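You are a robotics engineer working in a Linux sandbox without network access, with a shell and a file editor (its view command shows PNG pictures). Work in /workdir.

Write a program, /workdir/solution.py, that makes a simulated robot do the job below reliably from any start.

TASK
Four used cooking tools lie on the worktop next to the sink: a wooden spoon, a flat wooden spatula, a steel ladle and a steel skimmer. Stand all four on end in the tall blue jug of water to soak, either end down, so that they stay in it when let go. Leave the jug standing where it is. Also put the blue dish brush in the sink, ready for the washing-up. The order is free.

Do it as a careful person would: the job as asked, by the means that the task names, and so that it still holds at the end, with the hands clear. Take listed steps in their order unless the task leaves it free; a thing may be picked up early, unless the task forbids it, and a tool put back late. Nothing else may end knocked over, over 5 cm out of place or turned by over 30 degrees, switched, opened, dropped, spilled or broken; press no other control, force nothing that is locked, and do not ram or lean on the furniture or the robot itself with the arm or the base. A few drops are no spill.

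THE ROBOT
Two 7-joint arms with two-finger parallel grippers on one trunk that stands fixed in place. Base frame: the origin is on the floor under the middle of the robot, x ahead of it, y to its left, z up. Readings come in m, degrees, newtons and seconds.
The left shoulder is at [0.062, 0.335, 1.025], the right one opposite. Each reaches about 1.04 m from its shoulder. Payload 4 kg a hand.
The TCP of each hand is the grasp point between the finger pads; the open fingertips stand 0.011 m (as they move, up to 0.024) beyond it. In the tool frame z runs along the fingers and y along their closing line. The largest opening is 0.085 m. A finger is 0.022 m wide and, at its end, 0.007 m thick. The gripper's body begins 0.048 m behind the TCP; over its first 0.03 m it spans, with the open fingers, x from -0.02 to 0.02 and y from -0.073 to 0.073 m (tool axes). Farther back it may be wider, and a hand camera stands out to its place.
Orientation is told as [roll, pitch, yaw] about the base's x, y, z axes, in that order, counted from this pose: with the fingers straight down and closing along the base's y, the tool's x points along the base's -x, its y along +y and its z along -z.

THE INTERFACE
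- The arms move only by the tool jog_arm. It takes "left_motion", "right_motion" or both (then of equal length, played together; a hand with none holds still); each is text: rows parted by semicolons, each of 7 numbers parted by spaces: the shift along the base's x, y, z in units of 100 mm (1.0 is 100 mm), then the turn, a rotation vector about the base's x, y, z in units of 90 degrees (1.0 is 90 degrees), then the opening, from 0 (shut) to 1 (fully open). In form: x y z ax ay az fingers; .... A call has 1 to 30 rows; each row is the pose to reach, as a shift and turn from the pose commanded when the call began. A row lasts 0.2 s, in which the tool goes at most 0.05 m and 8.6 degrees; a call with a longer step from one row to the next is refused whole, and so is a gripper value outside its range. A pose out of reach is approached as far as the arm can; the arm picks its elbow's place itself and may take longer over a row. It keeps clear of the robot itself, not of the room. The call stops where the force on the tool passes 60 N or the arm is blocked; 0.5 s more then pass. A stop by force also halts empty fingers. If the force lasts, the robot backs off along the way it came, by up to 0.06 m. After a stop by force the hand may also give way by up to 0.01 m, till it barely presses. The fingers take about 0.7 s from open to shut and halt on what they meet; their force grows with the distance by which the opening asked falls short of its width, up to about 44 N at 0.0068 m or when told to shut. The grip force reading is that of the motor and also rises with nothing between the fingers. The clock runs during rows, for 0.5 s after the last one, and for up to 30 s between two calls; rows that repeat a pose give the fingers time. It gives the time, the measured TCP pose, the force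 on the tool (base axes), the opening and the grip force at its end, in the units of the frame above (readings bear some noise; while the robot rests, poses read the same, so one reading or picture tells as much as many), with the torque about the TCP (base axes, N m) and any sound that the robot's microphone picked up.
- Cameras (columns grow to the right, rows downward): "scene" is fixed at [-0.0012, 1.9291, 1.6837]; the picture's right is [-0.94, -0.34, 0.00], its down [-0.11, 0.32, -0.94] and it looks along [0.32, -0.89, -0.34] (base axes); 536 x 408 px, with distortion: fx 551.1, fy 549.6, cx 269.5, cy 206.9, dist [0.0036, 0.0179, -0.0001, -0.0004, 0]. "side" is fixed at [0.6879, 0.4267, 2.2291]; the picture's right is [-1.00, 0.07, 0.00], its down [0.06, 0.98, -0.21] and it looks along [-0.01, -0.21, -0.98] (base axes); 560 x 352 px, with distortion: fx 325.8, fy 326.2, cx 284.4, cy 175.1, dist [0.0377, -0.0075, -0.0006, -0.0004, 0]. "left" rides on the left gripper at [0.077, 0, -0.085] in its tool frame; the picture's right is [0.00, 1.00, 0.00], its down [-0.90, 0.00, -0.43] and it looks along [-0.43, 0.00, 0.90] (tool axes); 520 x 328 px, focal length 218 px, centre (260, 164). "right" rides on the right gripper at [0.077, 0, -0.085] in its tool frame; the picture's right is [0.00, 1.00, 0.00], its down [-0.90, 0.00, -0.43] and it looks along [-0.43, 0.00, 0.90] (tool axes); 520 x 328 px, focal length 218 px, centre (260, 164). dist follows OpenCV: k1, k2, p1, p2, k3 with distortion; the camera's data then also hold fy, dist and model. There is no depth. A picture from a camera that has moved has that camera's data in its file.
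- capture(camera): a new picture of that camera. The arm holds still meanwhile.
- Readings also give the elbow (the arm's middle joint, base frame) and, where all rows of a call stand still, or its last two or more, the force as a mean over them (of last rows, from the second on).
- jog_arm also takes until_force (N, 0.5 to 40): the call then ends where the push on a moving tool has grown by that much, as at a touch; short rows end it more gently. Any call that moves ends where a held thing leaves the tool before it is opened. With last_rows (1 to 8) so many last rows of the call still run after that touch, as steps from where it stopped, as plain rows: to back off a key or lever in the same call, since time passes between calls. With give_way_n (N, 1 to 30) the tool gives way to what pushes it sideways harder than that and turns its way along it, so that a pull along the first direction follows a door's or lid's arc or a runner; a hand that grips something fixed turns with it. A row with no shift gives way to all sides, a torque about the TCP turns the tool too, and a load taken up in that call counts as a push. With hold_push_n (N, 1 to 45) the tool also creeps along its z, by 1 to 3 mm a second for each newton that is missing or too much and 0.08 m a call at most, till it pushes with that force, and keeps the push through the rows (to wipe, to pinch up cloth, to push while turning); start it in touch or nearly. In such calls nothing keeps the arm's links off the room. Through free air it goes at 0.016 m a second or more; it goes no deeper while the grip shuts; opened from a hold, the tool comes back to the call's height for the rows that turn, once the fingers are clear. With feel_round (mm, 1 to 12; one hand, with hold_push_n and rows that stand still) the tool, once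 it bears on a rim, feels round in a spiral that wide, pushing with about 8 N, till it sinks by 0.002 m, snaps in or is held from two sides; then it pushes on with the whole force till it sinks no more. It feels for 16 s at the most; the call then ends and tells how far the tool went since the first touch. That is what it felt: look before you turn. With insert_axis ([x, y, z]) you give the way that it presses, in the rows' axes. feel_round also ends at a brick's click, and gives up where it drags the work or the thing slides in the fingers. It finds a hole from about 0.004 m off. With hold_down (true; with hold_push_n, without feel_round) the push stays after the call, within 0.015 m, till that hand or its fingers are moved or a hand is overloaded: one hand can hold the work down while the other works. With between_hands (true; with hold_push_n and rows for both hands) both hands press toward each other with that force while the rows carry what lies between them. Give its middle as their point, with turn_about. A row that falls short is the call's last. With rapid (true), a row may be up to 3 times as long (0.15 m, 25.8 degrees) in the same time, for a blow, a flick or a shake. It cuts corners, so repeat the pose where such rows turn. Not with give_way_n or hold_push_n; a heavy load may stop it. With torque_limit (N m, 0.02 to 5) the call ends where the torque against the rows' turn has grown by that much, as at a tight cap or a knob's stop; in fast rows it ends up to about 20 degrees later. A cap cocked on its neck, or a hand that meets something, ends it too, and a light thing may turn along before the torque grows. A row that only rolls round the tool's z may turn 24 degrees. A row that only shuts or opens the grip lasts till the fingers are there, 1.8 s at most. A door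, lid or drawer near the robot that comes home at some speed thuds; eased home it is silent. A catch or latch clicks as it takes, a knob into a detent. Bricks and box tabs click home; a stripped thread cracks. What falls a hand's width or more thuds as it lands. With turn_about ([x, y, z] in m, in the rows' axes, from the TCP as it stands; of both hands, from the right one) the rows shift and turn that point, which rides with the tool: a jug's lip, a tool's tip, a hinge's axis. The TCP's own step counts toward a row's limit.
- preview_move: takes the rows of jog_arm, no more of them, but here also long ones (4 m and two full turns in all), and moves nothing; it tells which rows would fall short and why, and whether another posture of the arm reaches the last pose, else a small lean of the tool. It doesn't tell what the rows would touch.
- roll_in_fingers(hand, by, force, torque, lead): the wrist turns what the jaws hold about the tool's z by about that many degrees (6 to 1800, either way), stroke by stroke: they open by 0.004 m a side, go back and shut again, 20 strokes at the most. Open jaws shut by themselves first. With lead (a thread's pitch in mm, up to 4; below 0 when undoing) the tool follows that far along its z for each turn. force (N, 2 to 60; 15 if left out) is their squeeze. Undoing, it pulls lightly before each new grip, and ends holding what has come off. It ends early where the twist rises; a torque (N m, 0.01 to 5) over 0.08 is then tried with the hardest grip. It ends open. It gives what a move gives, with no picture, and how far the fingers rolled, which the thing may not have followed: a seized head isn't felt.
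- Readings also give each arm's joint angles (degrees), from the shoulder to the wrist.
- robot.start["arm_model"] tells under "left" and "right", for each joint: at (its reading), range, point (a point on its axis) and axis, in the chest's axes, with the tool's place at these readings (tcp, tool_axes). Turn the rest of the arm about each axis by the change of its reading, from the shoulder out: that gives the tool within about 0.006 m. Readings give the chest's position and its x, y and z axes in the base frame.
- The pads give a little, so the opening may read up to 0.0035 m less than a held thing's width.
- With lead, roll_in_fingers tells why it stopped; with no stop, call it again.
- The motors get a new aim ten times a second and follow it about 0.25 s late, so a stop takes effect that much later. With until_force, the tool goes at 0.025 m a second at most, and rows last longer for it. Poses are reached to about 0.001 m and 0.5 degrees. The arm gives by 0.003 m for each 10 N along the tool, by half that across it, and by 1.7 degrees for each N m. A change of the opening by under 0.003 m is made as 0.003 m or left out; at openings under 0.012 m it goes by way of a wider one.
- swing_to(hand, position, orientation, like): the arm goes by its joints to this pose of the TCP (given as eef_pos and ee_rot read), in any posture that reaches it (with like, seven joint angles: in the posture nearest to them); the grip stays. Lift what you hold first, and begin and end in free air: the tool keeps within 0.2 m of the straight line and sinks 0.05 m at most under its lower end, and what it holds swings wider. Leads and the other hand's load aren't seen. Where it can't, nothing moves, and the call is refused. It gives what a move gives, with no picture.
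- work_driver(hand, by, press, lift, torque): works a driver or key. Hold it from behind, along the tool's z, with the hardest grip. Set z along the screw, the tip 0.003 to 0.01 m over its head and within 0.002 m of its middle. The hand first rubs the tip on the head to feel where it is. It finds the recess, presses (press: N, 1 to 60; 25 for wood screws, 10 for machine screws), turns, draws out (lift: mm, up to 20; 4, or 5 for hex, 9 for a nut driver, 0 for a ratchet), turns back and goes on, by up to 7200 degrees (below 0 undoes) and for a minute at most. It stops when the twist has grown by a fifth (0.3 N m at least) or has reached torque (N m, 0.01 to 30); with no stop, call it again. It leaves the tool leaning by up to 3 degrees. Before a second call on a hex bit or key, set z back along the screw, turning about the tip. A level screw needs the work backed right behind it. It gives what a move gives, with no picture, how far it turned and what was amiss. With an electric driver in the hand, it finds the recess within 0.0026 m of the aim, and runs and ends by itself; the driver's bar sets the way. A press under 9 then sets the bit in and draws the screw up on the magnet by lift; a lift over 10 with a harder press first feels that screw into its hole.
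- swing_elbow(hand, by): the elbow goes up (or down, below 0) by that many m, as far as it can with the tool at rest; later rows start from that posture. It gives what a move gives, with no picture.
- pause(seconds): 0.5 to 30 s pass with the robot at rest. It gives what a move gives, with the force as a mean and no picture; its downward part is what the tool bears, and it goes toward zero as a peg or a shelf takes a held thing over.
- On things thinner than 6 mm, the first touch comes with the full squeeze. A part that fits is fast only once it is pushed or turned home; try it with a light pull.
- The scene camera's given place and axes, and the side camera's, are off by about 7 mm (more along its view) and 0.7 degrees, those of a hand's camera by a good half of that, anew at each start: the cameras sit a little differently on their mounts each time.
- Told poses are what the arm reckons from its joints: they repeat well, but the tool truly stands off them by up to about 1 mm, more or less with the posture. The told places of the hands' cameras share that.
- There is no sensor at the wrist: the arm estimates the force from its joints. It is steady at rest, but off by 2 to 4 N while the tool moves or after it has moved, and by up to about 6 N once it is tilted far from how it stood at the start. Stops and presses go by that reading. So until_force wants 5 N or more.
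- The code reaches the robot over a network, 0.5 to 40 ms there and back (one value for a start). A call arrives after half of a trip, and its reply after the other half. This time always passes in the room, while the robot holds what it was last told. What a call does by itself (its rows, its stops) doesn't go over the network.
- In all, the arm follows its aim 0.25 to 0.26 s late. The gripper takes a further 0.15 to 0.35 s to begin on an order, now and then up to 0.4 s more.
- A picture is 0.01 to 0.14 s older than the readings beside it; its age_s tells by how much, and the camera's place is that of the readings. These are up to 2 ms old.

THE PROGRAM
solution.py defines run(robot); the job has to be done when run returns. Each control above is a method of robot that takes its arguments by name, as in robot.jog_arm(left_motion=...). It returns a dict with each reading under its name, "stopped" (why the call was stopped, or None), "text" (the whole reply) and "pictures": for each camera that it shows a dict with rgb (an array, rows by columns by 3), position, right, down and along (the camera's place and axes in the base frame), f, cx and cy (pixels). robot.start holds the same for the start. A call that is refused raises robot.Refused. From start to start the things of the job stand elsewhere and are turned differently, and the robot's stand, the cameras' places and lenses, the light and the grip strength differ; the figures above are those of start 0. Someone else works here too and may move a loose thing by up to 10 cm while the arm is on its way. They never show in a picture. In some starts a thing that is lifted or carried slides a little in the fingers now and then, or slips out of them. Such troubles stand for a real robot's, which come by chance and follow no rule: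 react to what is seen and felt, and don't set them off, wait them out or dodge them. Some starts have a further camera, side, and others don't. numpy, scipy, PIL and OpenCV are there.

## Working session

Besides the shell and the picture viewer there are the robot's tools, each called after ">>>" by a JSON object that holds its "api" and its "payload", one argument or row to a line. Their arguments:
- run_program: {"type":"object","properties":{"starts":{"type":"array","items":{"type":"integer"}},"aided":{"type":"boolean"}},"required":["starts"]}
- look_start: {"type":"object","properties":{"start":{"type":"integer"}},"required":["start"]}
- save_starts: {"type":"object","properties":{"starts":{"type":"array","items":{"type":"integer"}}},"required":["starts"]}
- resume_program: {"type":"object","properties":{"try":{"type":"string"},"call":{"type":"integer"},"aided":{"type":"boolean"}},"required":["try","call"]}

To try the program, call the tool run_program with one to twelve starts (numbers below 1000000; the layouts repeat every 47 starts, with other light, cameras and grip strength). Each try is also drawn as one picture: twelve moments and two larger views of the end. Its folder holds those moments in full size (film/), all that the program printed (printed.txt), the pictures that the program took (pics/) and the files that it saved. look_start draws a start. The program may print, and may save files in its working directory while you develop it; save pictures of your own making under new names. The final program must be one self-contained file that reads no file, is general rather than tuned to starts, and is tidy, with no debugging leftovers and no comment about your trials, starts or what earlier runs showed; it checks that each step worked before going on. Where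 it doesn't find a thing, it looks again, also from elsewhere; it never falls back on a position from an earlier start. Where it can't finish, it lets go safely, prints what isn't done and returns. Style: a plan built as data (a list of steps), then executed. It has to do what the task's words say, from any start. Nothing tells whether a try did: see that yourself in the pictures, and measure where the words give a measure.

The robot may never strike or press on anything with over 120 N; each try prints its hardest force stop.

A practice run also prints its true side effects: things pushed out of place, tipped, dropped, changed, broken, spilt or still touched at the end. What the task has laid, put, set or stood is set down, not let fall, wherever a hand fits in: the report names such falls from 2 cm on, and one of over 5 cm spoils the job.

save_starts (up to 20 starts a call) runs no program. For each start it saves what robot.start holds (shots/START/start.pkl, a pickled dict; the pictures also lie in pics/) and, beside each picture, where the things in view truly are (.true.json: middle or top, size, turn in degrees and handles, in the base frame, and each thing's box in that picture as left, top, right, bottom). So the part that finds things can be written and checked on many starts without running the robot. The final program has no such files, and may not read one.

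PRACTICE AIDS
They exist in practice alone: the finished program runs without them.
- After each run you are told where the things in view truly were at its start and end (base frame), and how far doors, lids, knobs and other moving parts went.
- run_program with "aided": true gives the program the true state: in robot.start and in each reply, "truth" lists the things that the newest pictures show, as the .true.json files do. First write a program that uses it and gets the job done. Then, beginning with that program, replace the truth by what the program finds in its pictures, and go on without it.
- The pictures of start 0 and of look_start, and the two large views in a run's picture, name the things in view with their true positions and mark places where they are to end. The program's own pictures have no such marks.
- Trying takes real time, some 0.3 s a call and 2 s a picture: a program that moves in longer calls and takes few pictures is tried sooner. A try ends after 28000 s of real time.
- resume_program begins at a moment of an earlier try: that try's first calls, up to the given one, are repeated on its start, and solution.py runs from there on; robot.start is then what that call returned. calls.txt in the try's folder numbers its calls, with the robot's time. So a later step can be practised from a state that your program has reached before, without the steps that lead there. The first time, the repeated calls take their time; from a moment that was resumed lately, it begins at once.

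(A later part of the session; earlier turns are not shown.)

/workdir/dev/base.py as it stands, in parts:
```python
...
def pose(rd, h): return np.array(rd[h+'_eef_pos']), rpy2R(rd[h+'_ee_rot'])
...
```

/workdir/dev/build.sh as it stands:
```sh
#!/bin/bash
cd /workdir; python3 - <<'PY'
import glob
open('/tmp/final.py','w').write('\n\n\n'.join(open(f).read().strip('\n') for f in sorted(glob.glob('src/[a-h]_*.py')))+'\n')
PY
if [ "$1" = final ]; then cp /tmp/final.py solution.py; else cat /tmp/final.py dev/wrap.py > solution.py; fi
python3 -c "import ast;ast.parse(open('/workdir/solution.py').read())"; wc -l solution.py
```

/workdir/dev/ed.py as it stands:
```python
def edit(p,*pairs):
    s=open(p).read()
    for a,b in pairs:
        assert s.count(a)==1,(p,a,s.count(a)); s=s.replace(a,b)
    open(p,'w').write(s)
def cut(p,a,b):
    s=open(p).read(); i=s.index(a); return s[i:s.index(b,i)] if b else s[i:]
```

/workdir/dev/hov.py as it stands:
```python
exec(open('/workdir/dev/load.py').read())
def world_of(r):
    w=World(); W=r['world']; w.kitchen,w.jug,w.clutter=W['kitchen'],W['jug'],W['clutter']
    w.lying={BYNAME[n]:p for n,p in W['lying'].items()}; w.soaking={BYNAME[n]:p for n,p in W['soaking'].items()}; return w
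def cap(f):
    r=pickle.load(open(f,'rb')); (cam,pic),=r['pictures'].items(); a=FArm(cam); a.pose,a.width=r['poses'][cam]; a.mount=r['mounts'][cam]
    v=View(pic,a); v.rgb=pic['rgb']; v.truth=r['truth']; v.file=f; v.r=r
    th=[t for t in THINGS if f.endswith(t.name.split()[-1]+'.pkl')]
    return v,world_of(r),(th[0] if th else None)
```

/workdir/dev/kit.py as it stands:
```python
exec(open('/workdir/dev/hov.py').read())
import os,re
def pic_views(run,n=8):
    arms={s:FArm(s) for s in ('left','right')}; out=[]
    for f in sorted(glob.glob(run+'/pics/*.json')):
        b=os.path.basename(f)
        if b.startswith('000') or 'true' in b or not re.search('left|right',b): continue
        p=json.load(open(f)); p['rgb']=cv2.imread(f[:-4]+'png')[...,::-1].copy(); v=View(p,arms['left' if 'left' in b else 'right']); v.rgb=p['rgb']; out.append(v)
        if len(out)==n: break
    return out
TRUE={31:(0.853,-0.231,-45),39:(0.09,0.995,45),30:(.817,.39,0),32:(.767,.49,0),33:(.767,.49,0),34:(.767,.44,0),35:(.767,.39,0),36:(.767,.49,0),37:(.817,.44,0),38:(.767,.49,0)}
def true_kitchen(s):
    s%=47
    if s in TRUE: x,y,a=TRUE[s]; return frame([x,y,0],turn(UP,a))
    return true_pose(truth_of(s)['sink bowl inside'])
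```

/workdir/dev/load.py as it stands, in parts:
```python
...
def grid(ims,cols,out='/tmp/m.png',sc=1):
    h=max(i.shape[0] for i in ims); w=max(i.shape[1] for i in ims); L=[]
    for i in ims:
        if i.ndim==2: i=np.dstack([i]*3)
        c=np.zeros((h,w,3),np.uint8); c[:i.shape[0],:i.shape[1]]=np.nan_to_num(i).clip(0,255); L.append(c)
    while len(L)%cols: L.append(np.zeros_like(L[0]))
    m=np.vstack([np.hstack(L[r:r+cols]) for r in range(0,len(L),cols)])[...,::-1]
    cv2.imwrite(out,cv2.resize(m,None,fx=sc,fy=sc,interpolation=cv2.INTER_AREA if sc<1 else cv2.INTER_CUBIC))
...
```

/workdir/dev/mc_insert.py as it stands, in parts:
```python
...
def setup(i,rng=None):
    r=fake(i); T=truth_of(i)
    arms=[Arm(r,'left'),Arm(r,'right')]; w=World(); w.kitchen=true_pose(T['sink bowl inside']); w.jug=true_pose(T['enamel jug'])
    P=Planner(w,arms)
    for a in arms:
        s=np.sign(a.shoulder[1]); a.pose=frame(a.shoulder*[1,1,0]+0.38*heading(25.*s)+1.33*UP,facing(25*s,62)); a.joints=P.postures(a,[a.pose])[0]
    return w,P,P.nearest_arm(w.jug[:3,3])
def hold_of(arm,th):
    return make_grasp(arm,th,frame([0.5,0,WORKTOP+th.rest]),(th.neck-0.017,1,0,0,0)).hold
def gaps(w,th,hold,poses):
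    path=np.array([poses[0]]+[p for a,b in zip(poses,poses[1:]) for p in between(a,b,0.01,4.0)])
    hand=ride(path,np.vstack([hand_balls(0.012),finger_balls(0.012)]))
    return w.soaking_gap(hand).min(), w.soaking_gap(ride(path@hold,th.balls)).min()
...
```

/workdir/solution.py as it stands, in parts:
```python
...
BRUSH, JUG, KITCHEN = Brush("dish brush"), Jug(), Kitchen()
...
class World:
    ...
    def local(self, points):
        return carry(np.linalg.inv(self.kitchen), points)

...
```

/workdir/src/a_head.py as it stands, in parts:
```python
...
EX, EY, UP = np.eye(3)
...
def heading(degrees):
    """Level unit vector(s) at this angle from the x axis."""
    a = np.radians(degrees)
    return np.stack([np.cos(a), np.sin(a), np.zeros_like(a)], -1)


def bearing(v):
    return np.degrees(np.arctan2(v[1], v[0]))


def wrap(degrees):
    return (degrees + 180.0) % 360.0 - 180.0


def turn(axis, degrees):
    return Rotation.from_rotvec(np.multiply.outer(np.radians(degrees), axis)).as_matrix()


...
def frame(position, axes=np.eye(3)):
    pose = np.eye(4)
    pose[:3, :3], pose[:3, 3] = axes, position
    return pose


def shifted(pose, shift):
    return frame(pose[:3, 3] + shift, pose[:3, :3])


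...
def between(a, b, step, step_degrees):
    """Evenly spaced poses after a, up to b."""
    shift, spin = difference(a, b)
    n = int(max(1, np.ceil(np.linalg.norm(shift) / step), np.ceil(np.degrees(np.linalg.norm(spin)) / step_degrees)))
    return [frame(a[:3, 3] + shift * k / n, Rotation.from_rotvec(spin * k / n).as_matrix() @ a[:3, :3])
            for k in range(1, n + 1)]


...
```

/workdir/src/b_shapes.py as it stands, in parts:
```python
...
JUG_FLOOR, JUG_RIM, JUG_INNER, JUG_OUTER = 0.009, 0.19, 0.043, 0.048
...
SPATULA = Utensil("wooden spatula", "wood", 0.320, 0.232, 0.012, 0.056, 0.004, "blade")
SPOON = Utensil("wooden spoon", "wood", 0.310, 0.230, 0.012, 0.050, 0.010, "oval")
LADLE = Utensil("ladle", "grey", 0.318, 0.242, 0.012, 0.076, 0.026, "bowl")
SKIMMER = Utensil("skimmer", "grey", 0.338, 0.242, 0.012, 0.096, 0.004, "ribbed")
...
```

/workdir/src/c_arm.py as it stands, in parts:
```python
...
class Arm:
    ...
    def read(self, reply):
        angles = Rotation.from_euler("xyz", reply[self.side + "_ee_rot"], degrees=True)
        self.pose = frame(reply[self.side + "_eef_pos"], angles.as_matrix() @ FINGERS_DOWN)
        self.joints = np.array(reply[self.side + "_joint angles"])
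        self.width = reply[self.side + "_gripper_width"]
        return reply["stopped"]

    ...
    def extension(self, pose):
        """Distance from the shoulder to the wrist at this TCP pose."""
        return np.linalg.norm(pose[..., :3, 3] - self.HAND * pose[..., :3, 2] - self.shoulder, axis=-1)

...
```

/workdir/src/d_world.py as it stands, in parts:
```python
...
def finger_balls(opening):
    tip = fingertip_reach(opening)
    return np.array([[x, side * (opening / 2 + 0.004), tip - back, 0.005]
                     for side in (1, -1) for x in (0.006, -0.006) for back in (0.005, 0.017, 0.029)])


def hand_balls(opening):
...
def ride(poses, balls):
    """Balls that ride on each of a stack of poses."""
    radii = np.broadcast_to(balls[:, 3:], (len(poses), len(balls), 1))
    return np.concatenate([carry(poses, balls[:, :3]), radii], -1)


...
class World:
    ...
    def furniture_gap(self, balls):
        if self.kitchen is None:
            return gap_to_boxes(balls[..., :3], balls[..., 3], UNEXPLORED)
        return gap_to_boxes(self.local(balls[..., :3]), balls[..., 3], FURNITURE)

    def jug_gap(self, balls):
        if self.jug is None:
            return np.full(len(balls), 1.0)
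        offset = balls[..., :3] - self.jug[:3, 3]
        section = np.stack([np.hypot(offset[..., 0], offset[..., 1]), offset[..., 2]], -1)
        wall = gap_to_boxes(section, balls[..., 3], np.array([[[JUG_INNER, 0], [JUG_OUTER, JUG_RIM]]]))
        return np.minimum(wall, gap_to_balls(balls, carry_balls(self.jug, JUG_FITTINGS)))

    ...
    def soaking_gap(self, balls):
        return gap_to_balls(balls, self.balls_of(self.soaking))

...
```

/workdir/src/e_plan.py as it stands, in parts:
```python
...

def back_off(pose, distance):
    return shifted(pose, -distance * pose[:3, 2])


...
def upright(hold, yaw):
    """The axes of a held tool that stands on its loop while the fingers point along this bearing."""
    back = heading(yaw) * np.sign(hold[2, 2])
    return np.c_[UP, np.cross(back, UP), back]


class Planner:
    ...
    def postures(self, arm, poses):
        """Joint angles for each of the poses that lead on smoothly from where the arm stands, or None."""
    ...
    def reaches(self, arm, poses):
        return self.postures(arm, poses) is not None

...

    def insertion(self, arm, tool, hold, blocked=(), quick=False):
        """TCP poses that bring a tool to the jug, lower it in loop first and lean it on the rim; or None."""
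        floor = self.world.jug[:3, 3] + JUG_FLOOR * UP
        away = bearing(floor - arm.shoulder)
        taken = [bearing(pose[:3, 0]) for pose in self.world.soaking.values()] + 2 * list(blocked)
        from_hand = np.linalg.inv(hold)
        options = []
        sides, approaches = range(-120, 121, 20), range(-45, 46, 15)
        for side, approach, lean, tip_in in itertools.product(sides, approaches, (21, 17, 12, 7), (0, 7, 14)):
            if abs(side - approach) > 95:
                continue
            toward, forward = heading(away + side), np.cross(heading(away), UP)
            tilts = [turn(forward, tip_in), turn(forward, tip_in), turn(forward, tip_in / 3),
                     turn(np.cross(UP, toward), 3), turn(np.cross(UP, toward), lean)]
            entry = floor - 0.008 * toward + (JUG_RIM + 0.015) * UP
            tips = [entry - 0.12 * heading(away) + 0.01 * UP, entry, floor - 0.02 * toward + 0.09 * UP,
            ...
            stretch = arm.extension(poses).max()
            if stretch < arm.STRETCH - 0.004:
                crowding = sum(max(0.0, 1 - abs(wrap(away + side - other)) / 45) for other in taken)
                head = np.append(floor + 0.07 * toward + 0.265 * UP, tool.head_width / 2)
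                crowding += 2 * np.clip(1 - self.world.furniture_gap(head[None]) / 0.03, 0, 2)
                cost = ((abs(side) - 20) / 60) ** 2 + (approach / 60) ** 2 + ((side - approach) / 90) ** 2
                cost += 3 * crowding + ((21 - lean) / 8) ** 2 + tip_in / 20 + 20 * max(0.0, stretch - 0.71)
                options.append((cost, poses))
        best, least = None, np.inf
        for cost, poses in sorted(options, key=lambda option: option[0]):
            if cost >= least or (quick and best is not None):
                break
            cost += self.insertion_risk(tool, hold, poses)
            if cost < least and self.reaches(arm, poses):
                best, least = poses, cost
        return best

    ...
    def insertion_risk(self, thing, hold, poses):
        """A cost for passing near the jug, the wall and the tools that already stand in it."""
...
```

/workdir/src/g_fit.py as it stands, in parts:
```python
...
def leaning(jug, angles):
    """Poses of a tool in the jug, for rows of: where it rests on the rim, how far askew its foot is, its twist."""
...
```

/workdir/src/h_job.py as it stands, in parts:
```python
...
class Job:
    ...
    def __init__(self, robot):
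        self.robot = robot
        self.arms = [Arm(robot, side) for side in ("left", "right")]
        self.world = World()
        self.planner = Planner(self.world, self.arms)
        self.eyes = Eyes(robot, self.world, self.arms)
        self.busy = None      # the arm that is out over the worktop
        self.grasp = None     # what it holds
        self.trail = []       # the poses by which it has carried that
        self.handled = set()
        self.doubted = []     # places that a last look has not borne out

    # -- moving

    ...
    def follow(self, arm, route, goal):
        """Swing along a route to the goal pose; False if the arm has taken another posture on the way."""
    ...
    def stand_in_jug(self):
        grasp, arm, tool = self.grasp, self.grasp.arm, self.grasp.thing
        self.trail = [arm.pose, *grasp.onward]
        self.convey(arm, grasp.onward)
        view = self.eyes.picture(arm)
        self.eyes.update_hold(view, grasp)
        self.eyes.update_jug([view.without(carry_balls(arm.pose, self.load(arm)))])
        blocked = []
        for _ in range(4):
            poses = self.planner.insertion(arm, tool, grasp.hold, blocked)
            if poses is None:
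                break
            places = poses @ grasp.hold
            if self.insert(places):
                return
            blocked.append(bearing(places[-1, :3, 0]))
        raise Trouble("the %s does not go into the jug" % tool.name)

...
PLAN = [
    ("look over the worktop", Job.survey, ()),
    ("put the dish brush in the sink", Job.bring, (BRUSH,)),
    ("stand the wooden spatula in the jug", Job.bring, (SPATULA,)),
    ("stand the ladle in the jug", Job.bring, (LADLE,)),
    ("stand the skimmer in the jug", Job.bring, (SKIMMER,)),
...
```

```bash
cd /workdir; cp -r src dev/src_run049; python3 - <<'EOF'
exec(open('dev/ed.py').read())
old=cut('src/e_plan.py',"        sides, approaches = range(-120, 121, 20)","        best, least = None, np.inf")
new='''        for side, approach in itertools.product(range(-160, 181, 20), range(-45, 46, 15)):
            toward, axes = heading(away + side), upright(hold, away + approach)
            entry = floor - 0.008 * toward + (JUG_RIM + 0.015) * UP
            tips = [entry - 0.12 * heading(away) + 0.01 * UP, entry, floor - 0.02 * toward + 0.09 * UP,
                    floor - 0.028 * toward, floor - 0.028 * toward]
            crowding = sum(max(0.0, 1 - abs(wrap(away + side - other)) / 45) for other in taken)
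            head = np.append(floor + 0.07 * toward + 0.265 * UP, tool.head_width / 2)
            crowding += 2 * np.clip(1 - self.world.furniture_gap(head[None]) / 0.03, 0, 2)
            for cost, tilts in self.tiltings(away, side, approach):
                poses = np.array([frame(tip, tilt @ axes) @ from_hand for tip, tilt in zip(tips, tilts)])
                stretch = arm.extension(poses).max()
                if stretch < arm.STRETCH - 0.004:
                    options.append((cost + (approach / 60) ** 2 + 3 * crowding + 20 * max(0.0, stretch - 0.71), poses))
'''
edit('src/e_plan.py',(old,new),
("    def insertion(self, arm, tool, hold, blocked=(), quick=False):",
'''    def tiltings(self, away, side, approach):
        """Costs and tilts for the stages of an insertion. The side and the approach are told from the bearing away.

        A tool goes down nearly upright and then leans over. One that is to lean back toward the hand slides in
        aslant, which keeps the hand outside of the others, but it is in the way of the tools that follow."""
        over, back = np.cross(UP, heading(away + side)), np.cross(heading(away), UP)
        across = abs(wrap(side - approach))
        if across > 115:
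            cost = 5 + 3 * (3 - len(self.world.soaking)) + ((180 - across) / 60) ** 2
            return [(cost, turn(over, [slant, slant, slant, 15, 21])) for slant in (15, 22)]
        if across > 95 or abs(side) > 120:
            return []
        cost = ((abs(side) - 20) / 60) ** 2 + (across / 90) ** 2
        return [(cost + ((21 - lean) / 8) ** 2 + tip / 20, [*turn(back, [tip, tip, tip / 3]), *turn(over, [3, lean])])
                for lean, tip in itertools.product((21, 17, 12, 7), (0, 7, 14))]

    def insertion(self, arm, tool, hold, blocked=(), quick=False):'''),
('''def back_off(pose, distance):
    return shifted(pose, -distance * pose[:3, 2])''','''def back_off(pose, distance):
    """The pose drawn back along the fingers, but never downward."""
    return shifted(pose, -distance * np.minimum(pose[:3, 2], [1, 1, 0]))'''))
EOF
cat > /tmp/t41.py <<'EOF'
__name__='x'
exec(open('/workdir/dev/mc_insert.py').read())
w,P,arm=setup(41); away=bearing(w.jug[:3,3]-arm.shoulder); print('away',away,w.jug[:3,3])
S={SPATULA:([1.015,-0.226],-131),LADLE:([0.986,-0.225],150),SKIMMER:([0.977,-0.186],-62)}
for th,(c,y) in S.items():
    az=bearing(np.array(c)-w.jug[:2,3]); w.soaking[th]=leaning(w.jug,np.array([[az,0,y+90]]))[0]; print(th.name,round(wrap(az-away)))
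hold=hold_of(arm,SPOON); blocked=[]
for k in range(4):
    t0=time.time(); poses=P.insertion(arm,SPOON,hold,blocked); az=bearing((poses[-1]@hold)[:3,0]); blocked.append(az)
    print('side',round(wrap(az-away)),'approach',round(wrap(bearing(poses[-1][:3,2])-away)),np.round(gaps(w,SPOON,hold,poses),3),'risk %.1f'%P.insertion_risk(SPOON,hold,poses),P.postures(arm,poses)[-1].round(),'%.1fs'%(time.time()-t0))
EOF
OMP_NUM_THREADS=1 python3 /tmp/t41.py
```

```text
away 7.707497854916657 [ 0.998 -0.203  0.9  ]
wooden spatula -60
ladle -126
skimmer 133
side -80 approach 0 [-0.01  -0.008] risk 7.5 [ -1.  55. -12.  62.   4. -23. -10.] 2.9s
side 80 approach -15 [-0.016 -0.008] risk 11.3 [ 14.  59. -12.  57. -42. -40.  63.] 2.5s
side -80 approach 0 [-0.01  -0.008] risk 7.5 [ -1.  55. -12.  62.   4. -23. -10.] 3.8s
side 80 approach -15 [-0.016 -0.008] risk 11.3 [ 14.  59. -12.  57. -42. -40.  63.] 4.3s
```

```bash
cd /workdir; cat >> /tmp/t41.py <<'EOF'
floor=w.jug[:3,3]+JUG_FLOOR*UP
for side,approach in ((180,0),(180,15),(160,0),(-160,0),(-160,15),(140,-30)):
    toward,axes=heading(away+side),upright(hold,away+approach)
    entry = floor - 0.008 * toward + (JUG_RIM + 0.015) * UP
    tips = [entry - 0.12 * heading(away) + 0.01 * UP, entry, floor - 0.02 * toward + 0.09 * UP,floor - 0.028 * toward, floor - 0.028 * toward]
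    for c,tilts in P.tiltings(away,side,approach):
        poses=np.array([frame(tip,tilt@axes)@np.linalg.inv(hold) for tip,tilt in zip(tips,tilts)])
        hand=ride(poses,np.vstack([hand_balls(0.03),finger_balls(0.02)]))
        print(side,approach,round(c,1),'risk %.1f'%P.insertion_risk(SPOON,hold,poses),np.round(gaps(w,SPOON,hold,poses),3),P.reaches(arm,poses),arm.extension(poses).max().round(2),w.jug_gap(hand)[-2:],w.soaking_gap(hand)[-3:])
EOF
sed -i 's/for k in range(4)/for k in range(0)/' /tmp/t41.py; OMP_NUM_THREADS=1 python3 /tmp/t41.py
```

```text
away 7.707497854916657 [ 0.998 -0.203  0.9  ]
wooden spatula -60
ladle -126
skimmer 133
180 0 5.0 risk inf [-0.004 -0.008] True 0.62 [0.008 0.007] [-0.002  0.01   0.015]
180 0 5.0 risk inf [ 0.006 -0.008] True 0.6 [0.008 0.007] [0.011 0.01  0.015]
180 15 5.1 risk inf [-0.011 -0.008] True 0.63 [0.008 0.006] [-0.008  0.01   0.018]
180 15 5.1 risk inf [ 0.002 -0.008] True 0.62 [0.008 0.006] [0.007 0.01  0.018]
160 0 5.1 risk inf [-0.007 -0.011] True 0.62 [0.008 0.006] [-0.003  0.003  0.005]
160 0 5.1 risk inf [-0.005 -0.01 ] True 0.6 [0.008 0.006] [0.001 0.003 0.005]
-160 0 5.1 risk inf [-0.008 -0.012] True 0.62 [0.008 0.006] [-0.007  0.004  0.01 ]
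-160 0 5.1 risk inf [-0.002 -0.012] True 0.6 [0.008 0.006] [-0.     0.004  0.01 ]
-160 15 5.0 risk inf [-0.019 -0.013] True 0.64 [0.008 0.007] [-0.016  0.003  0.007]
-160 15 5.0 risk inf [-0.007 -0.013] True 0.62 [0.008 0.007] [-0.003  0.003  0.007]
140 -30 5.0 risk inf [-0.019 -0.01 ] True 0.69 [0.008 0.006] [-0.017 -0.003 -0.001]
140 -30 5.0 risk inf [-0.01 -0.01] True 0.67 [0.008 0.006] [-0.013 -0.003 -0.001]
```

```bash
cd /workdir; cat >> /tmp/t41.py <<'EOF'
path = np.array([poses[0]] + [p for a, b in zip(poses, poses[1:]) for p in between(a, b, 0.025, 7.0)])
hand = ride(np.array([*path, back_off(poses[-1], 0.04)]), np.vstack([hand_balls(0.03), finger_balls(0.02)]))
tool = ride(path @ hold, SPOON.balls)
print(w.jug_gap(hand),w.jug_gap(tool),w.furniture_gap(hand),w.furniture_gap(tool[:,8:]),sep='\n')
EOF
OMP_NUM_THREADS=1 python3 /tmp/t41.py | tail -4;  grep -h "insertion az" runs/04[3-8]_*/log.txt | awk '{print $6}' | sort | uniq -c
```

```text
[0.252 0.238 0.225 0.212 0.196 0.18  0.162 0.143 0.124 0.106 0.086 0.066 0.047 0.028 0.008 0.006 0.025]
[ 0.072  0.051  0.034  0.027  0.033  0.041  0.029  0.025  0.024  0.022  0.019  0.017  0.014  0.013  0.011 -0.003]
[0.232 0.208 0.185 0.162 0.139 0.117 0.106 0.1   0.098 0.096 0.093 0.087 0.08  0.078 0.077 0.045 0.045]
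[0.165 0.142 0.119 0.096 0.073 0.052 0.064 0.064 0.07  0.075 0.081 0.082 0.064 0.042 0.02  0.019]
     28 lean12
     79 lean17
      2 lean21
     10 lean7
```

```bash
cd /workdir; python3 - <<'EOF'
exec(open('dev/ed.py').read())
edit('src/e_plan.py',("[slant, slant, slant, 15, 21])) for slant in (15, 22)]","[slant, slant, slant, 15, 17])) for slant in (21, 28)]"),
("itertools.product((21, 17, 12, 7), (0, 7, 14))","itertools.product((17, 12, 7), (0, 7, 14))"))
EOF
sed -i 's/for k in range(0)/for k in range(3)/' /tmp/t41.py; export OMP_NUM_THREADS=1; python3 /tmp/t41.py | head -11;  (timeout 560 python3 dev/mc_insert.py 0 8 0 1 11 > /tmp/a0.txt 2>&1 &  timeout 560 python3 dev/mc_insert.py 1 8 39 41 > /tmp/a1.txt 2>&1; wait); cat /tmp/a0.txt /tmp/a1.txt
```

```text
away 7.707497854916657 [ 0.998 -0.203  0.9  ]
wooden spatula -60
ladle -126
skimmer 133
side -180 approach 0 [ 0.01  -0.008] risk 4.6 [  8.  61.  -0.  72.   0. -60.   0.] 1.6s
side -80 approach 0 [-0.01  -0.008] risk 7.5 [ -1.  55. -12.  62.   4. -23. -10.] 1.7s
side 80 approach -15 [-0.016 -0.008] risk 11.3 [ 14.  59. -12.  57. -42. -40.  63.] 2.0s
180 0 5.0 risk 5.0 [ 0.004 -0.008] True 0.6 [0.008 0.008] [0.008 0.01  0.009]
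180 0 5.0 risk 4.6 [ 0.01  -0.008] True 0.6 [0.008 0.008] [0.018 0.01  0.009]
180 15 5.1 risk 6.5 [-0.001 -0.008] True 0.62 [0.008 0.007] [0.004 0.01  0.011]
180 15 5.1 risk 4.6 [ 0.011 -0.008] True 0.62 [0.008 0.007] [0.017 0.01  0.011]
0 d0.98 [ 0.24 -0.74] 15s 100 -160 -120(-2/-11) -120(-9/-12) | 100 100(-8/-9) -160(22/-7) 160(-4/-8) | 100 -100(-4/-6) 160 120(-7/-9)
1 d0.91 [ 0.2  -0.76] 21s -60 -100 -80(8/-8) 60(1/-8) | -60 80 -60(2/-6) 60 | -60 -80 -80 60(7/-7)
11 d0.77 [ 0.27 -0.63] 22s 60 80(-2/-6) 160(23/-7) -140(14/-7) | 60 80(1/-5) 140(29/-7) -160(22/-9) | 60 80(15/-7) 80(2/-2) 80
n 24 <0 6 <-5mm 3 <-10mm 0
39 d0.78 [ 0.26 -0.64] 28s 80 100(13/-8) 100(2/-7) 20(10/-8) | 80 100(2/-5) 159(17/-6) -120(21/-8) | 80 100(4/-7) 100 20(13/-8)
41 d0.95 [ 0.23 -0.74] 20s -80 -100 160 -180(-7/-9) | -80 -80 100(-1/-7) -160(18/-8) | -80 -120 120(21/-7) 140(-1/-10)
n 16 <0 3 <-5mm 1 <-10mm 0
```

```bash
cd /workdir; python3 - <<'EOF'
exec(open('dev/ed.py').read())
edit('src/e_plan.py',("cost = 5 + 3 * (3 - len(self.world.soaking)) + ((180 - across) / 60) ** 2","cost = (4 if len(self.world.soaking) == 3 else 16) + ((180 - across) / 60) ** 2"))
edit('src/h_job.py',("""        blocked = []
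        for _ in range(4):
            poses = self.planner.insertion(arm, tool, grasp.hold, blocked)""","""        blocked = self.blocked.setdefault(tool, [])
        for _ in range(4):
            poses = self.planner.insertion(arm, tool, grasp.hold, blocked)"""),
("""        self.doubted = []     # places that a last look has not borne out
""","""        self.doubted = []     # places that a last look has not borne out
        self.blocked = {}     # for each tool, the sides of the jug at which it has not gone in
"""))
EOF
export OMP_NUM_THREADS=1; (timeout 560 python3 dev/mc_insert.py 0 8 0 1 11 > /tmp/a0.txt 2>&1 &  timeout 560 python3 dev/mc_insert.py 1 8 39 41 > /tmp/a1.txt 2>&1; wait); cat /tmp/a0.txt /tmp/a1.txt
dev/build.sh; cat >> solution.py <<'EOF'

# test only: take up the job with three tools already in the jug
def known(job):
    w=job.world
    for th,az,y in ((SPATULA,-52,-131),(LADLE,-118,150),(SKIMMER,141,-62)):
        w.lying.pop(th,None); w.soaking[th]=leaning(w.jug,np.array([[az,0,y+90]]))[0]
    w.lying.pop(BRUSH,None)
PLAN[1:5]=[('known',known,())]
EOF
```

```text
0 d0.98 [ 0.24 -0.74] 13s 100 100(-8/-9) 80 180(10/-7) | 100 -100(-4/-6) -100(-8/-8) 160(13/-7) | 100 -100(-3/-6) -20 -160(21/-8)
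1 d0.91 [ 0.2  -0.76] 20s -60 80 -60(2/-6) 60 | -60 -80 -80 60(7/-7) | -60 80 120 60
11 d0.77 [ 0.27 -0.63] 17s 60 80(-2/-6) 80(3/-7) 160(24/-8) | 60 80(1/-5) 80(6/-15) -160(46/-9) | 60 80(15/-7) 80(2/-2) -180(24/-8)
n 24 <0 5 <-5mm 2 <-10mm 0
39 d0.78 [ 0.26 -0.64] 20s 80 80 -120(-1/-7) 159(15/-8) | 80 80 100(1/-9) 159(23/-8) | 80 100(13/-8) 100(2/-7) -160(23/-9)
41 d0.95 [ 0.23 -0.74] 15s -80 -120 -120(-11/-10) 120(23/-8) | -80 -80 100(-1/-7) -160(18/-8) | -80 -120(19/-7) -100 -180(13/-8)
n 16 <0 3 <-5mm 1 <-10mm 1
1973 solution.py
```

>>> {"api": "resume_program", "payload": {
  "try": "049_start41",
  "call": 210,
  "aided": true
}}

```text
start 41: the program ran to its end; ended at 609 s after 66 calls; force stops 0; side effects: none; picture: runs/052_start41/film.png
truly, at the start (base frame, m): wooden spoon middle [0.667, 0.128, 0.904], turned 0.0 degrees; enamel jug middle [1.019, -0.216, 0.995], turned -31.0 degrees; wooden spatula middle [0.557, 0.073, 0.904], turned 0.0 degrees; ladle middle [0.675, -0.249, 0.913], turned 158.0 degrees; skimmer middle [0.577, -0.208, 0.902], turned 0.0 degrees; dish brush middle [0.836, 0.052, 0.92], turned 167.0 degrees; sink bowl inside top [0.767, 0.54, 0.73], turned -90.0 degrees
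truly, at the end (base frame, m): wooden spoon middle [0.989, -0.203, 1.052], turned -78.0 degrees; enamel jug middle [1.019, -0.216, 0.995], turned -32.0 degrees; wooden spatula middle [1.011, -0.226, 1.053], turned -136.0 degrees; ladle middle [0.986, -0.226, 1.051], turned 158.0 degrees; skimmer middle [0.977, -0.188, 1.062], turned -65.0 degrees; dish brush middle [0.761, 0.455, 0.75], turned -150.0 degrees; sink bowl inside top [0.767, 0.54, 0.73], turned -90.0 degrees
truly, parts that move: tap lever turns from 0 (shut) to 40 (open) degrees: -0 at the start, -0 to -0 on the way, -0 at the end; tap spout turns from 0 (shut) to 60 (open) degrees: 0 at the start, 0 to 0 on the way, 0 at the end; right sink unit sink cupboard door turns from 0 (shut) to 94 (open) degrees: 0 at the start, 0 to 0 on the way, 0 at the end; sink unit cupboard door turns from 0 (shut) to 94 (open) degrees: 0 at the start, 0 to 0 on the way, 0 at the end
calls 66 pics 18 t 608.6 troubles: {}
```

```bash
cd /workdir; tail -22 runs/052_start41/log.txt | cut -c1-150; ls runs/052_start41 | tail -12 | tr '\n' ' '; cat > /tmp/s.py <<'EOF'
exec(open('/workdir/dev/kit.py').read())
fs=sorted(glob.glob('/workdir/runs/052_start41/cap_*.pkl'))[-4:]
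grid([cap(f)[0].rgb for f in fs],2)
EOF
python3 /tmp/s.py
```

```text
  34   534 p11  advance spoon False
  37   544 p12     (truth: wooden spoon [0.667, 0.127, 0.904] -> [0.544, 0.005, 0.904] 0.0 91 )
  37   544 p12    jug [2.8 0.9 3. ] c0.55
  37   544 p12    move spoon right [0.21 1.   0.   0.   0.  ]  0.2s
  40   552 p13    lying spoon search [ 1.  0. -1.] yaw-0 tilt91 c0.46 0.9s
  40   552 p13    move spoon right [0.21 1.   0.   0.   0.  ]  0.1s
  43   556 p14    still True [ 1.  0. -1.] yaw-0 tilt91
  45   562 p14    felt [0. 0. 6.] [-1.2, -2.0, 1.4]
  47   565 p14    taken w 0.012 50.4
  50   571 p15    hold [ 0.  0. -1.] yaw70 tilt179 -> [ 0.  0. -1.] yaw70 tilt179
  50   571 p15    jug [2.8 0.8 3. ] c0.61
  50   571 p15    insertion az-172 lean17 risk4.6 1.3s
  54   576 p16    hold [ 0. -0. -1.] yaw14 tilt151 -> [ 0. -0. -1.] yaw14 tilt151
  58   588 p17    below True
  59   593 p17    felt [-0. -0.  5.] [2.5, -3.5, 6.2]
  62   598 p17    inserted True [-36.  72. -60.  89.  44. -48.  28.]
  65   604 p18    soaking spoon [-9. -2. -2.] yaw-1 tilt162 az-167
  65   604 p18    soaking spatula None 
  65   604 p18    soaking ladle [-6. -7. -4.] yaw15 tilt157 az-127
  65   604 p18    soaking skimmer [  4.  -1. -12.] yaw54 tilt158 az151
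  65   604 p18  advance spoon True
  66   609 p18  END cpu 28s
cap_014_hover_spoon.pkl cap_015_stand_spoon.pkl cap_016_via_spoon.pkl cap_017_hover_spoon.pkl cap_018_check_spoon.pkl film film.png log.txt pics printed.txt raw.txt solution.py 
```

View /tmp/m.png

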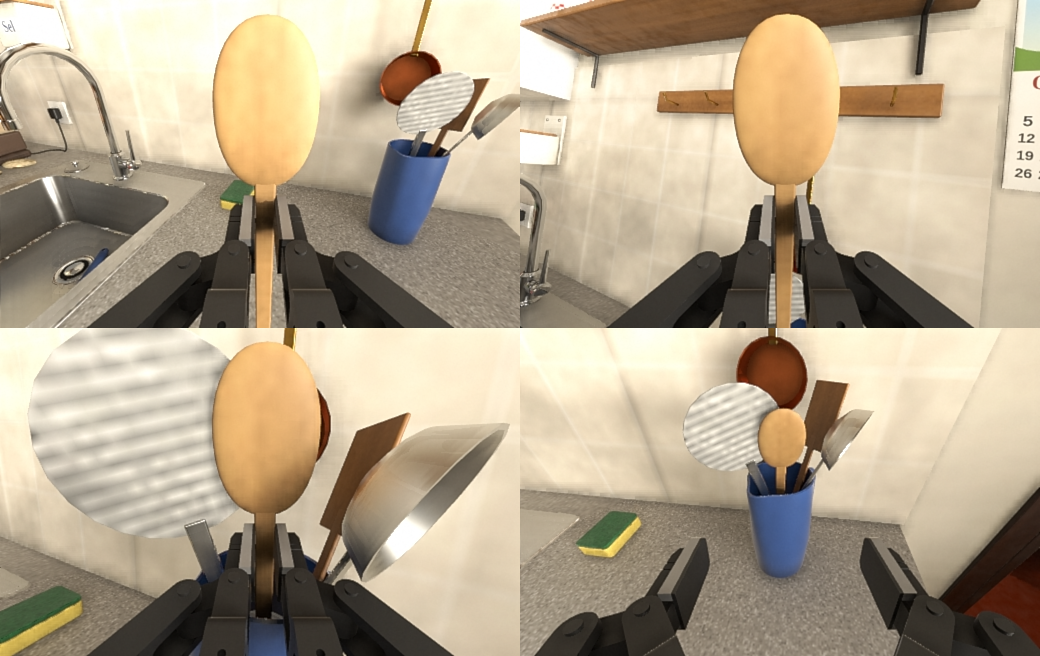

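```bash
cd /workdir; cat > /tmp/j.py <<'EOF'
__name__='x'
exec(open('/workdir/dev/mc_insert.py').read())
L=[]
for i in range(47):
    w,P,arm=setup(i); L.append((round(float(np.linalg.norm((w.jug[:3,3]-arm.shoulder)[:2])),2),i,arm.side[0],round(bearing(w.kitchen[:3,0])),*w.local(w.jug[:3,3])[:2].round(2).tolist()))
print(' '.join('%.2f:%d%s/%d(%.2f,%.2f)'%l for l in sorted(L)))
EOF
OMP_NUM_THREADS=1 python3 /tmp/j.py; dev/build.sh; sed -i 's/cost = (4 if len(self.world.soaking) == 3 else 16)/cost = (-9 if len(self.world.soaking) == 3 else 16)/' solution.py; grep -c "(-9 if" solution.py
```

```text
0.72:40r/-45(0.15,-0.78) 0.73:9r/-45(0.18,-0.72) 0.75:31r/-45(0.26,-0.61) 0.77:11r/-45(0.27,-0.63) 0.78:39l/45(0.26,-0.64) 0.80:13r/0(0.08,-0.86) 0.80:24r/0(0.09,-0.77) 0.80:46l/45(0.21,-0.58) 0.81:7l/45(0.16,-0.65) 0.81:25r/0(0.10,-0.76) 0.82:5l/45(0.26,-0.56) 0.82:6r/0(0.11,-0.81) 0.82:33r/0(0.11,-0.83) 0.83:29r/0(0.12,-0.79) 0.85:43r/0(0.09,-0.70) 0.86:17r/0(0.13,-0.51) 0.86:30r/0(0.10,-0.68) 0.87:3r/0(0.16,-0.75) 0.87:8r/0(0.16,-0.83) 0.87:18r/0(0.16,-0.80) 0.87:20r/0(0.15,-0.67) 0.87:22r/0(0.16,-0.86) 0.87:36r/0(0.16,-0.73) 0.87:45r/0(0.16,-0.78) 0.88:15r/0(0.17,-0.82) 0.88:19r/0(0.11,-0.67) 0.88:35r/0(0.18,-0.70) 0.88:37r/0(0.12,-0.72) 0.88:42r/0(0.15,-0.56) 0.89:12r/0(0.17,-0.66) 0.89:16r/0(0.13,-0.69) 0.89:28r/0(0.18,-0.81) 0.89:32r/0(0.16,-0.62) 0.90:26r/0(0.19,-0.81) 0.90:27r/0(0.12,-0.62) 0.90:34r/0(0.19,-0.76) 0.91:1r/0(0.20,-0.76) 0.91:2r/0(0.20,-0.70) 0.91:10r/0(0.19,-0.63) 0.91:23r/0(0.15,-0.76) 0.93:14r/0(0.15,-0.62) 0.93:44r/0(0.22,-0.65) 0.94:21r/0(0.14,-0.51) 0.94:38r/0(0.21,-0.64) 0.95:41r/0(0.23,-0.74) 0.96:4r/0(0.16,-0.51) 0.98:0r/0(0.24,-0.74)
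1973 solution.py
1
```

>>> {"api": "run_program", "payload": {
  "starts": [1074,1073,1045,1080,1034,1075,1058,1051],
  "aided": true
}}

```text
start 1074: the program ran to its end; ended at 422 s after 164 calls; force stops 0; side effects: none; picture: runs/053_start1074/film.png
truly, at the start (base frame, m): wooden spoon middle [0.491, -0.523, 0.904], turned -45.0 degrees; enamel jug middle [0.391, -0.975, 0.995], turned -148.0 degrees; wooden spatula middle [0.375, -0.484, 0.904], turned -45.0 degrees; ladle middle [0.231, -0.795, 0.913], turned 113.0 degrees; skimmer middle [0.19, -0.697, 0.902], turned -45.0 degrees; dish brush middle [0.512, -0.764, 0.92], turned -127.0 degrees; sink bowl inside top [0.854, -0.302, 0.73], turned -135.0 degrees
truly, at the end (base frame, m): wooden spoon middle [0.391, -0.957, 1.049], turned -61.0 degrees; enamel jug middle [0.391, -0.975, 0.995], turned -148.0 degrees; wooden spatula middle [0.412, -0.993, 1.057], turned 165.0 degrees; ladle middle [0.435, -0.971, 1.051], turned -109.0 degrees; skimmer middle [0.386, -0.974, 1.063], turned 175.0 degrees; dish brush middle [0.76, -0.388, 0.75], turned 120.0 degrees; sink bowl inside top [0.854, -0.302, 0.73], turned -135.0 degrees
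truly, parts that move: tap lever turns from 0 (shut) to 40 (open) degrees: -0 at the start, -0 to -0 on the way, -0 at the end; tap spout turns from 0 (shut) to 60 (open) degrees: 0 at the start, 0 to 0 on the way, 0 at the end
calls 164 pics 39 t 422.3 troubles: {}

start 1073: the program ran to its end; ended at 562 s after 234 calls; force stops 0; side effects: none; picture: runs/053_start1073/film.png
truly, at the start (base frame, m): wooden spoon middle [0.311, 0.633, 0.904], turned 45.0 degrees; enamel jug middle [0.75, 0.72, 0.995], turned -26.0 degrees; wooden spatula middle [0.272, 0.516, 0.904], turned 45.0 degrees; ladle middle [0.583, 0.372, 0.913], turned -157.0 degrees; skimmer middle [0.485, 0.331, 0.902], turned 45.0 degrees; dish brush middle [0.378, 0.764, 0.92], turned 165.0 degrees; sink bowl inside top [0.09, 0.995, 0.73], turned -45.0 degrees
truly, at the end (base frame, m): wooden spoon middle [0.73, 0.716, 1.05], turned -37.0 degrees; enamel jug middle [0.751, 0.725, 0.995], turned -21.0 degrees; wooden spatula middle [0.712, 0.757, 1.054], turned 25.0 degrees; ladle middle [0.703, 0.728, 1.051], turned 103.0 degrees; skimmer middle [0.735, 0.759, 1.064], turned 43.0 degrees; dish brush middle [0.176, 0.905, 0.75], turned 60.0 degrees; sink bowl inside top [0.09, 0.995, 0.73], turned -45.0 degrees
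truly, parts that move: tap lever turns from 0 (shut) to 40 (open) degrees: -0 at the start, -0 to -0 on the way, -0 at the end; tap spout turns from 0 (shut) to 60 (open) degrees: 0 at the start, 0 to 0 on the way, 0 at the end
calls 234 pics 51 t 561.6 troubles: {'spoon does not go into jug': 1, 'lay left arm finds no clear way': 1}

start 1045: the program ran to its end; ended at 484 s after 194 calls; force stops 0; side effects: none; picture: runs/053_start1045/film.png
truly, at the start (base frame, m): wooden spoon middle [0.562, -0.381, 0.904], turned -45.0 degrees; enamel jug middle [0.656, -0.777, 0.995], turned 129.0 degrees; wooden spatula middle [0.445, -0.342, 0.904], turned -45.0 degrees; ladle middle [0.302, -0.653, 0.913], turned 113.0 degrees; skimmer middle [0.261, -0.555, 0.902], turned -45.0 degrees; dish brush middle [0.632, -0.583, 0.92], turned -118.0 degrees; sink bowl inside top [0.924, -0.161, 0.73], turned -135.0 degrees
truly, at the end (base frame, m): wooden spoon middle [0.649, -0.77, 1.053], turned -149.0 degrees; enamel jug middle [0.653, -0.775, 0.995], turned 127.0 degrees; wooden spatula middle [0.689, -0.776, 1.056], turned 128.0 degrees; ladle middle [0.691, -0.798, 1.051], turned -125.0 degrees; skimmer middle [0.67, -0.769, 1.062], turned -59.0 degrees; dish brush middle [0.863, -0.219, 0.75], turned 165.0 degrees; sink bowl inside top [0.924, -0.161, 0.73], turned -135.0 degrees
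truly, parts that move: tap lever turns from 0 (shut) to 40 (open) degrees: -0 at the start, -0 to -0 on the way, -0 at the end; tap spout turns from 0 (shut) to 60 (open) degrees: 0 at the start, 0 to 0 on the way, 0 at the end; right sink unit sink cupboard door turns from 0 (shut) to 94 (open) degrees: 0 at the start, 0 to 0 on the way, 0 at the end; sink unit cupboard door turns from 0 (shut) to 94 (open) degrees: 0 at the start, 0 to 0 on the way, 0 at the end
calls 194 pics 42 t 484.1 troubles: {}

start 1080: the program ran to its end; ended at 408 s after 166 calls; force stops 0; side effects: none; picture: runs/053_start1080/film.png
truly, at the start (base frame, m): wooden spoon middle [0.488, 0.456, 0.904], turned 45.0 degrees; enamel jug middle [0.852, 0.548, 0.995], turned -9.0 degrees; wooden spatula middle [0.449, 0.339, 0.904], turned 45.0 degrees; ladle middle [0.759, 0.196, 0.913], turned -157.0 degrees; skimmer middle [0.661, 0.155, 0.902], turned 45.0 degrees; dish brush middle [0.593, 0.595, 0.92], turned 97.0 degrees; sink bowl inside top [0.267, 0.818, 0.73], turned -45.0 degrees
truly, at the end (base frame, m): wooden spoon middle [0.806, 0.555, 1.048], turned -72.0 degrees; enamel jug middle [0.851, 0.549, 0.995], turned -9.0 degrees; wooden spatula middle [0.838, 0.574, 1.054], turned -153.0 degrees; ladle middle [0.84, 0.528, 1.052], turned -136.0 degrees; skimmer middle [0.812, 0.529, 1.063], turned -66.0 degrees; dish brush middle [0.359, 0.734, 0.75], turned 60.0 degrees; sink bowl inside top [0.267, 0.818, 0.73], turned -45.0 degrees; tap spout middle [0.378, 0.929, 1.172], turned to 0.0 degrees (shut 0.0, open 60.0)
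truly, parts that move: tap spout turns from 0 (shut) to 60 (open) degrees: 0 at the start, 0 to 0 on the way, 0 at the end; tap lever turns from 0 (shut) to 40 (open) degrees: -0 at the start, -0 to -0 on the way, -0 at the end; sink unit cupboard door turns from 0 (shut) to 94 (open) degrees: 0 at the start, 0 to 0 on the way, 0 at the end
calls 166 pics 39 t 408.3 troubles: {}

start 1034: the program ran to its end; ended at 573 s after 215 calls; force stops 0; side effects: none; picture: runs/053_start1034/film.png
truly, at the start (base frame, m): wooden spoon middle [0.667, 0.228, 0.904], turned 0.0 degrees; enamel jug middle [1.03, -0.081, 0.995], turned 43.0 degrees; wooden spatula middle [0.557, 0.173, 0.904], turned 0.0 degrees; ladle middle [0.675, -0.149, 0.913], turned 158.0 degrees; skimmer middle [0.577, -0.108, 0.902], turned 0.0 degrees; dish brush middle [0.838, 0.209, 0.92], turned -104.0 degrees; sink bowl inside top [0.767, 0.64, 0.73], turned -90.0 degrees
truly, at the end (base frame, m): wooden spoon middle [0.991, -0.104, 1.047], turned -79.0 degrees; enamel jug middle [1.03, -0.082, 0.995], turned 42.0 degrees; wooden spatula middle [1.018, -0.072, 1.056], turned -127.0 degrees; ladle middle [0.993, -0.08, 1.055], turned -128.0 degrees; skimmer middle [1.038, -0.078, 1.067], turned -41.0 degrees; dish brush middle [0.764, 0.602, 0.75], turned -49.0 degrees; sink bowl inside top [0.767, 0.64, 0.73], turned -90.0 degrees
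truly, parts that move: tap lever turns from 0 (shut) to 40 (open) degrees: -0 at the start, -0 to -0 on the way, -0 at the end; tap spout turns from 0 (shut) to 60 (open) degrees: 0 at the start, 0 to 0 on the way, 0 at the end; sink unit cupboard door turns from 0 (shut) to 94 (open) degrees: 0 at the start, 0 to 0 on the way, 0 at the end
calls 215 pics 49 t 573.0 troubles: {'there is no way to take spatula': 1, 'spatula is not where it was': 1}

start 1075: the program ran to its end; ended at 440 s after 183 calls; force stops 0; side effects: none; picture: runs/053_start1075/film.png
truly, at the start (base frame, m): wooden spoon middle [0.667, 0.128, 0.904], turned 0.0 degrees; enamel jug middle [1.019, -0.216, 0.995], turned -31.0 degrees; wooden spatula middle [0.557, 0.073, 0.904], turned 0.0 degrees; ladle middle [0.675, -0.249, 0.913], turned 158.0 degrees; skimmer middle [0.577, -0.208, 0.902], turned 0.0 degrees; dish brush middle [0.836, 0.052, 0.92], turned 167.0 degrees; sink bowl inside top [0.767, 0.54, 0.73], turned -90.0 degrees
truly, at the end (base frame, m): wooden spoon middle [0.983, -0.187, 1.049], turned -82.0 degrees; enamel jug middle [1.019, -0.215, 0.995], turned -31.0 degrees; wooden spatula middle [1.012, -0.224, 1.053], turned -132.0 degrees; ladle middle [0.99, -0.227, 1.052], turned 176.0 degrees; skimmer middle [0.977, -0.218, 1.062], turned 166.0 degrees; dish brush middle [0.772, 0.457, 0.75], turned -151.0 degrees; sink bowl inside top [0.767, 0.54, 0.73], turned -90.0 degrees
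truly, parts that move: tap lever turns from 0 (shut) to 40 (open) degrees: -0 at the start, -0 to -0 on the way, -0 at the end; tap spout turns from 0 (shut) to 60 (open) degrees: 0 at the start, 0 to 0 on the way, 0 at the end; right sink unit sink cupboard door turns from 0 (shut) to 94 (open) degrees: 0 at the start, 0 to 0 on the way, 0 at the end; sink unit cupboard door turns from 0 (shut) to 94 (open) degrees: 0 at the start, 0 to 0 on the way, 0 at the end
calls 183 pics 42 t 440.2 troubles: {}

start 1058: the program ran to its end; ended at 542 s after 230 calls; force stops 0; side effects: none; picture: runs/053_start1058/film.png
truly, at the start (base frame, m): wooden spoon middle [0.667, -0.022, 0.904], turned 0.0 degrees; enamel jug middle [0.863, -0.401, 0.995], turned -71.0 degrees; wooden spatula middle [0.557, -0.077, 0.904], turned 0.0 degrees; ladle middle [0.675, -0.399, 0.913], turned 158.0 degrees; skimmer middle [0.577, -0.358, 0.902], turned 0.0 degrees; dish brush middle [0.871, -0.044, 0.92], turned 109.0 degrees; sink bowl inside top [0.767, 0.39, 0.73], turned -90.0 degrees
truly, at the end (base frame, m): wooden spoon middle [0.833, -0.381, 1.049], turned -129.0 degrees; enamel jug middle [0.863, -0.401, 0.995], turned -71.0 degrees; wooden spatula middle [0.881, -0.378, 1.053], turned -99.0 degrees; ladle middle [0.869, -0.356, 1.052], turned -47.0 degrees; skimmer middle [0.855, -0.352, 1.062], turned -37.0 degrees; dish brush middle [0.76, 0.35, 0.75], turned -148.0 degrees; sink bowl inside top [0.767, 0.39, 0.73], turned -90.0 degrees
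truly, parts that move: tap spout turns from 0 (shut) to 60 (open) degrees: 0 at the start, 0 to 0 on the way, 0 at the end; tap lever turns from 0 (shut) to 40 (open) degrees: -0 at the start, -0 to -0 on the way, -0 at the end; right sink unit sink cupboard door turns from 0 (shut) to 94 (open) degrees: 0 at the start, 0 to 0 on the way, 0 at the end; sink unit cupboard door turns from 0 (shut) to 94 (open) degrees: 0 at the start, 0 to 0 on the way, 0 at the end
calls 230 pics 54 t 541.9 troubles: {'dish brush slipped out of fingers': 1, 'jug is not where it was': 1, 'lay spoon slipped out of fingers': 1}

start 1051: the program ran to its end; ended at 402 s after 167 calls; force stops 0; side effects: none; picture: runs/053_start1051/film.png
truly, at the start (base frame, m): wooden spoon middle [0.667, -0.022, 0.904], turned 0.0 degrees; enamel jug middle [0.918, -0.128, 0.995], turned -10.0 degrees; wooden spatula middle [0.557, -0.077, 0.904], turned 0.0 degrees; ladle middle [0.675, -0.399, 0.913], turned 158.0 degrees; skimmer middle [0.577, -0.358, 0.902], turned 0.0 degrees; dish brush middle [0.951, 0.081, 0.92], turned 176.0 degrees; sink bowl inside top [0.767, 0.39, 0.73], turned -90.0 degrees
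truly, at the end (base frame, m): wooden spoon middle [0.878, -0.133, 1.049], turned -16.0 degrees; enamel jug middle [0.919, -0.126, 0.995], turned -15.0 degrees; wooden spatula middle [0.922, -0.128, 1.055], turned -94.0 degrees; ladle middle [0.903, -0.143, 1.053], turned -97.0 degrees; skimmer middle [0.882, -0.094, 1.064], turned -52.0 degrees; dish brush middle [0.762, 0.393, 0.75], turned -120.0 degrees; sink bowl inside top [0.767, 0.39, 0.73], turned -90.0 degrees
truly, parts that move: tap lever turns from 0 (shut) to 40 (open) degrees: -0 at the start, -0 to -0 on the way, -0 at the end; tap spout turns from 0 (shut) to 60 (open) degrees: 0 at the start, 0 to 0 on the way, 0 at the end
calls 167 pics 40 t 401.7 troubles: {}
```

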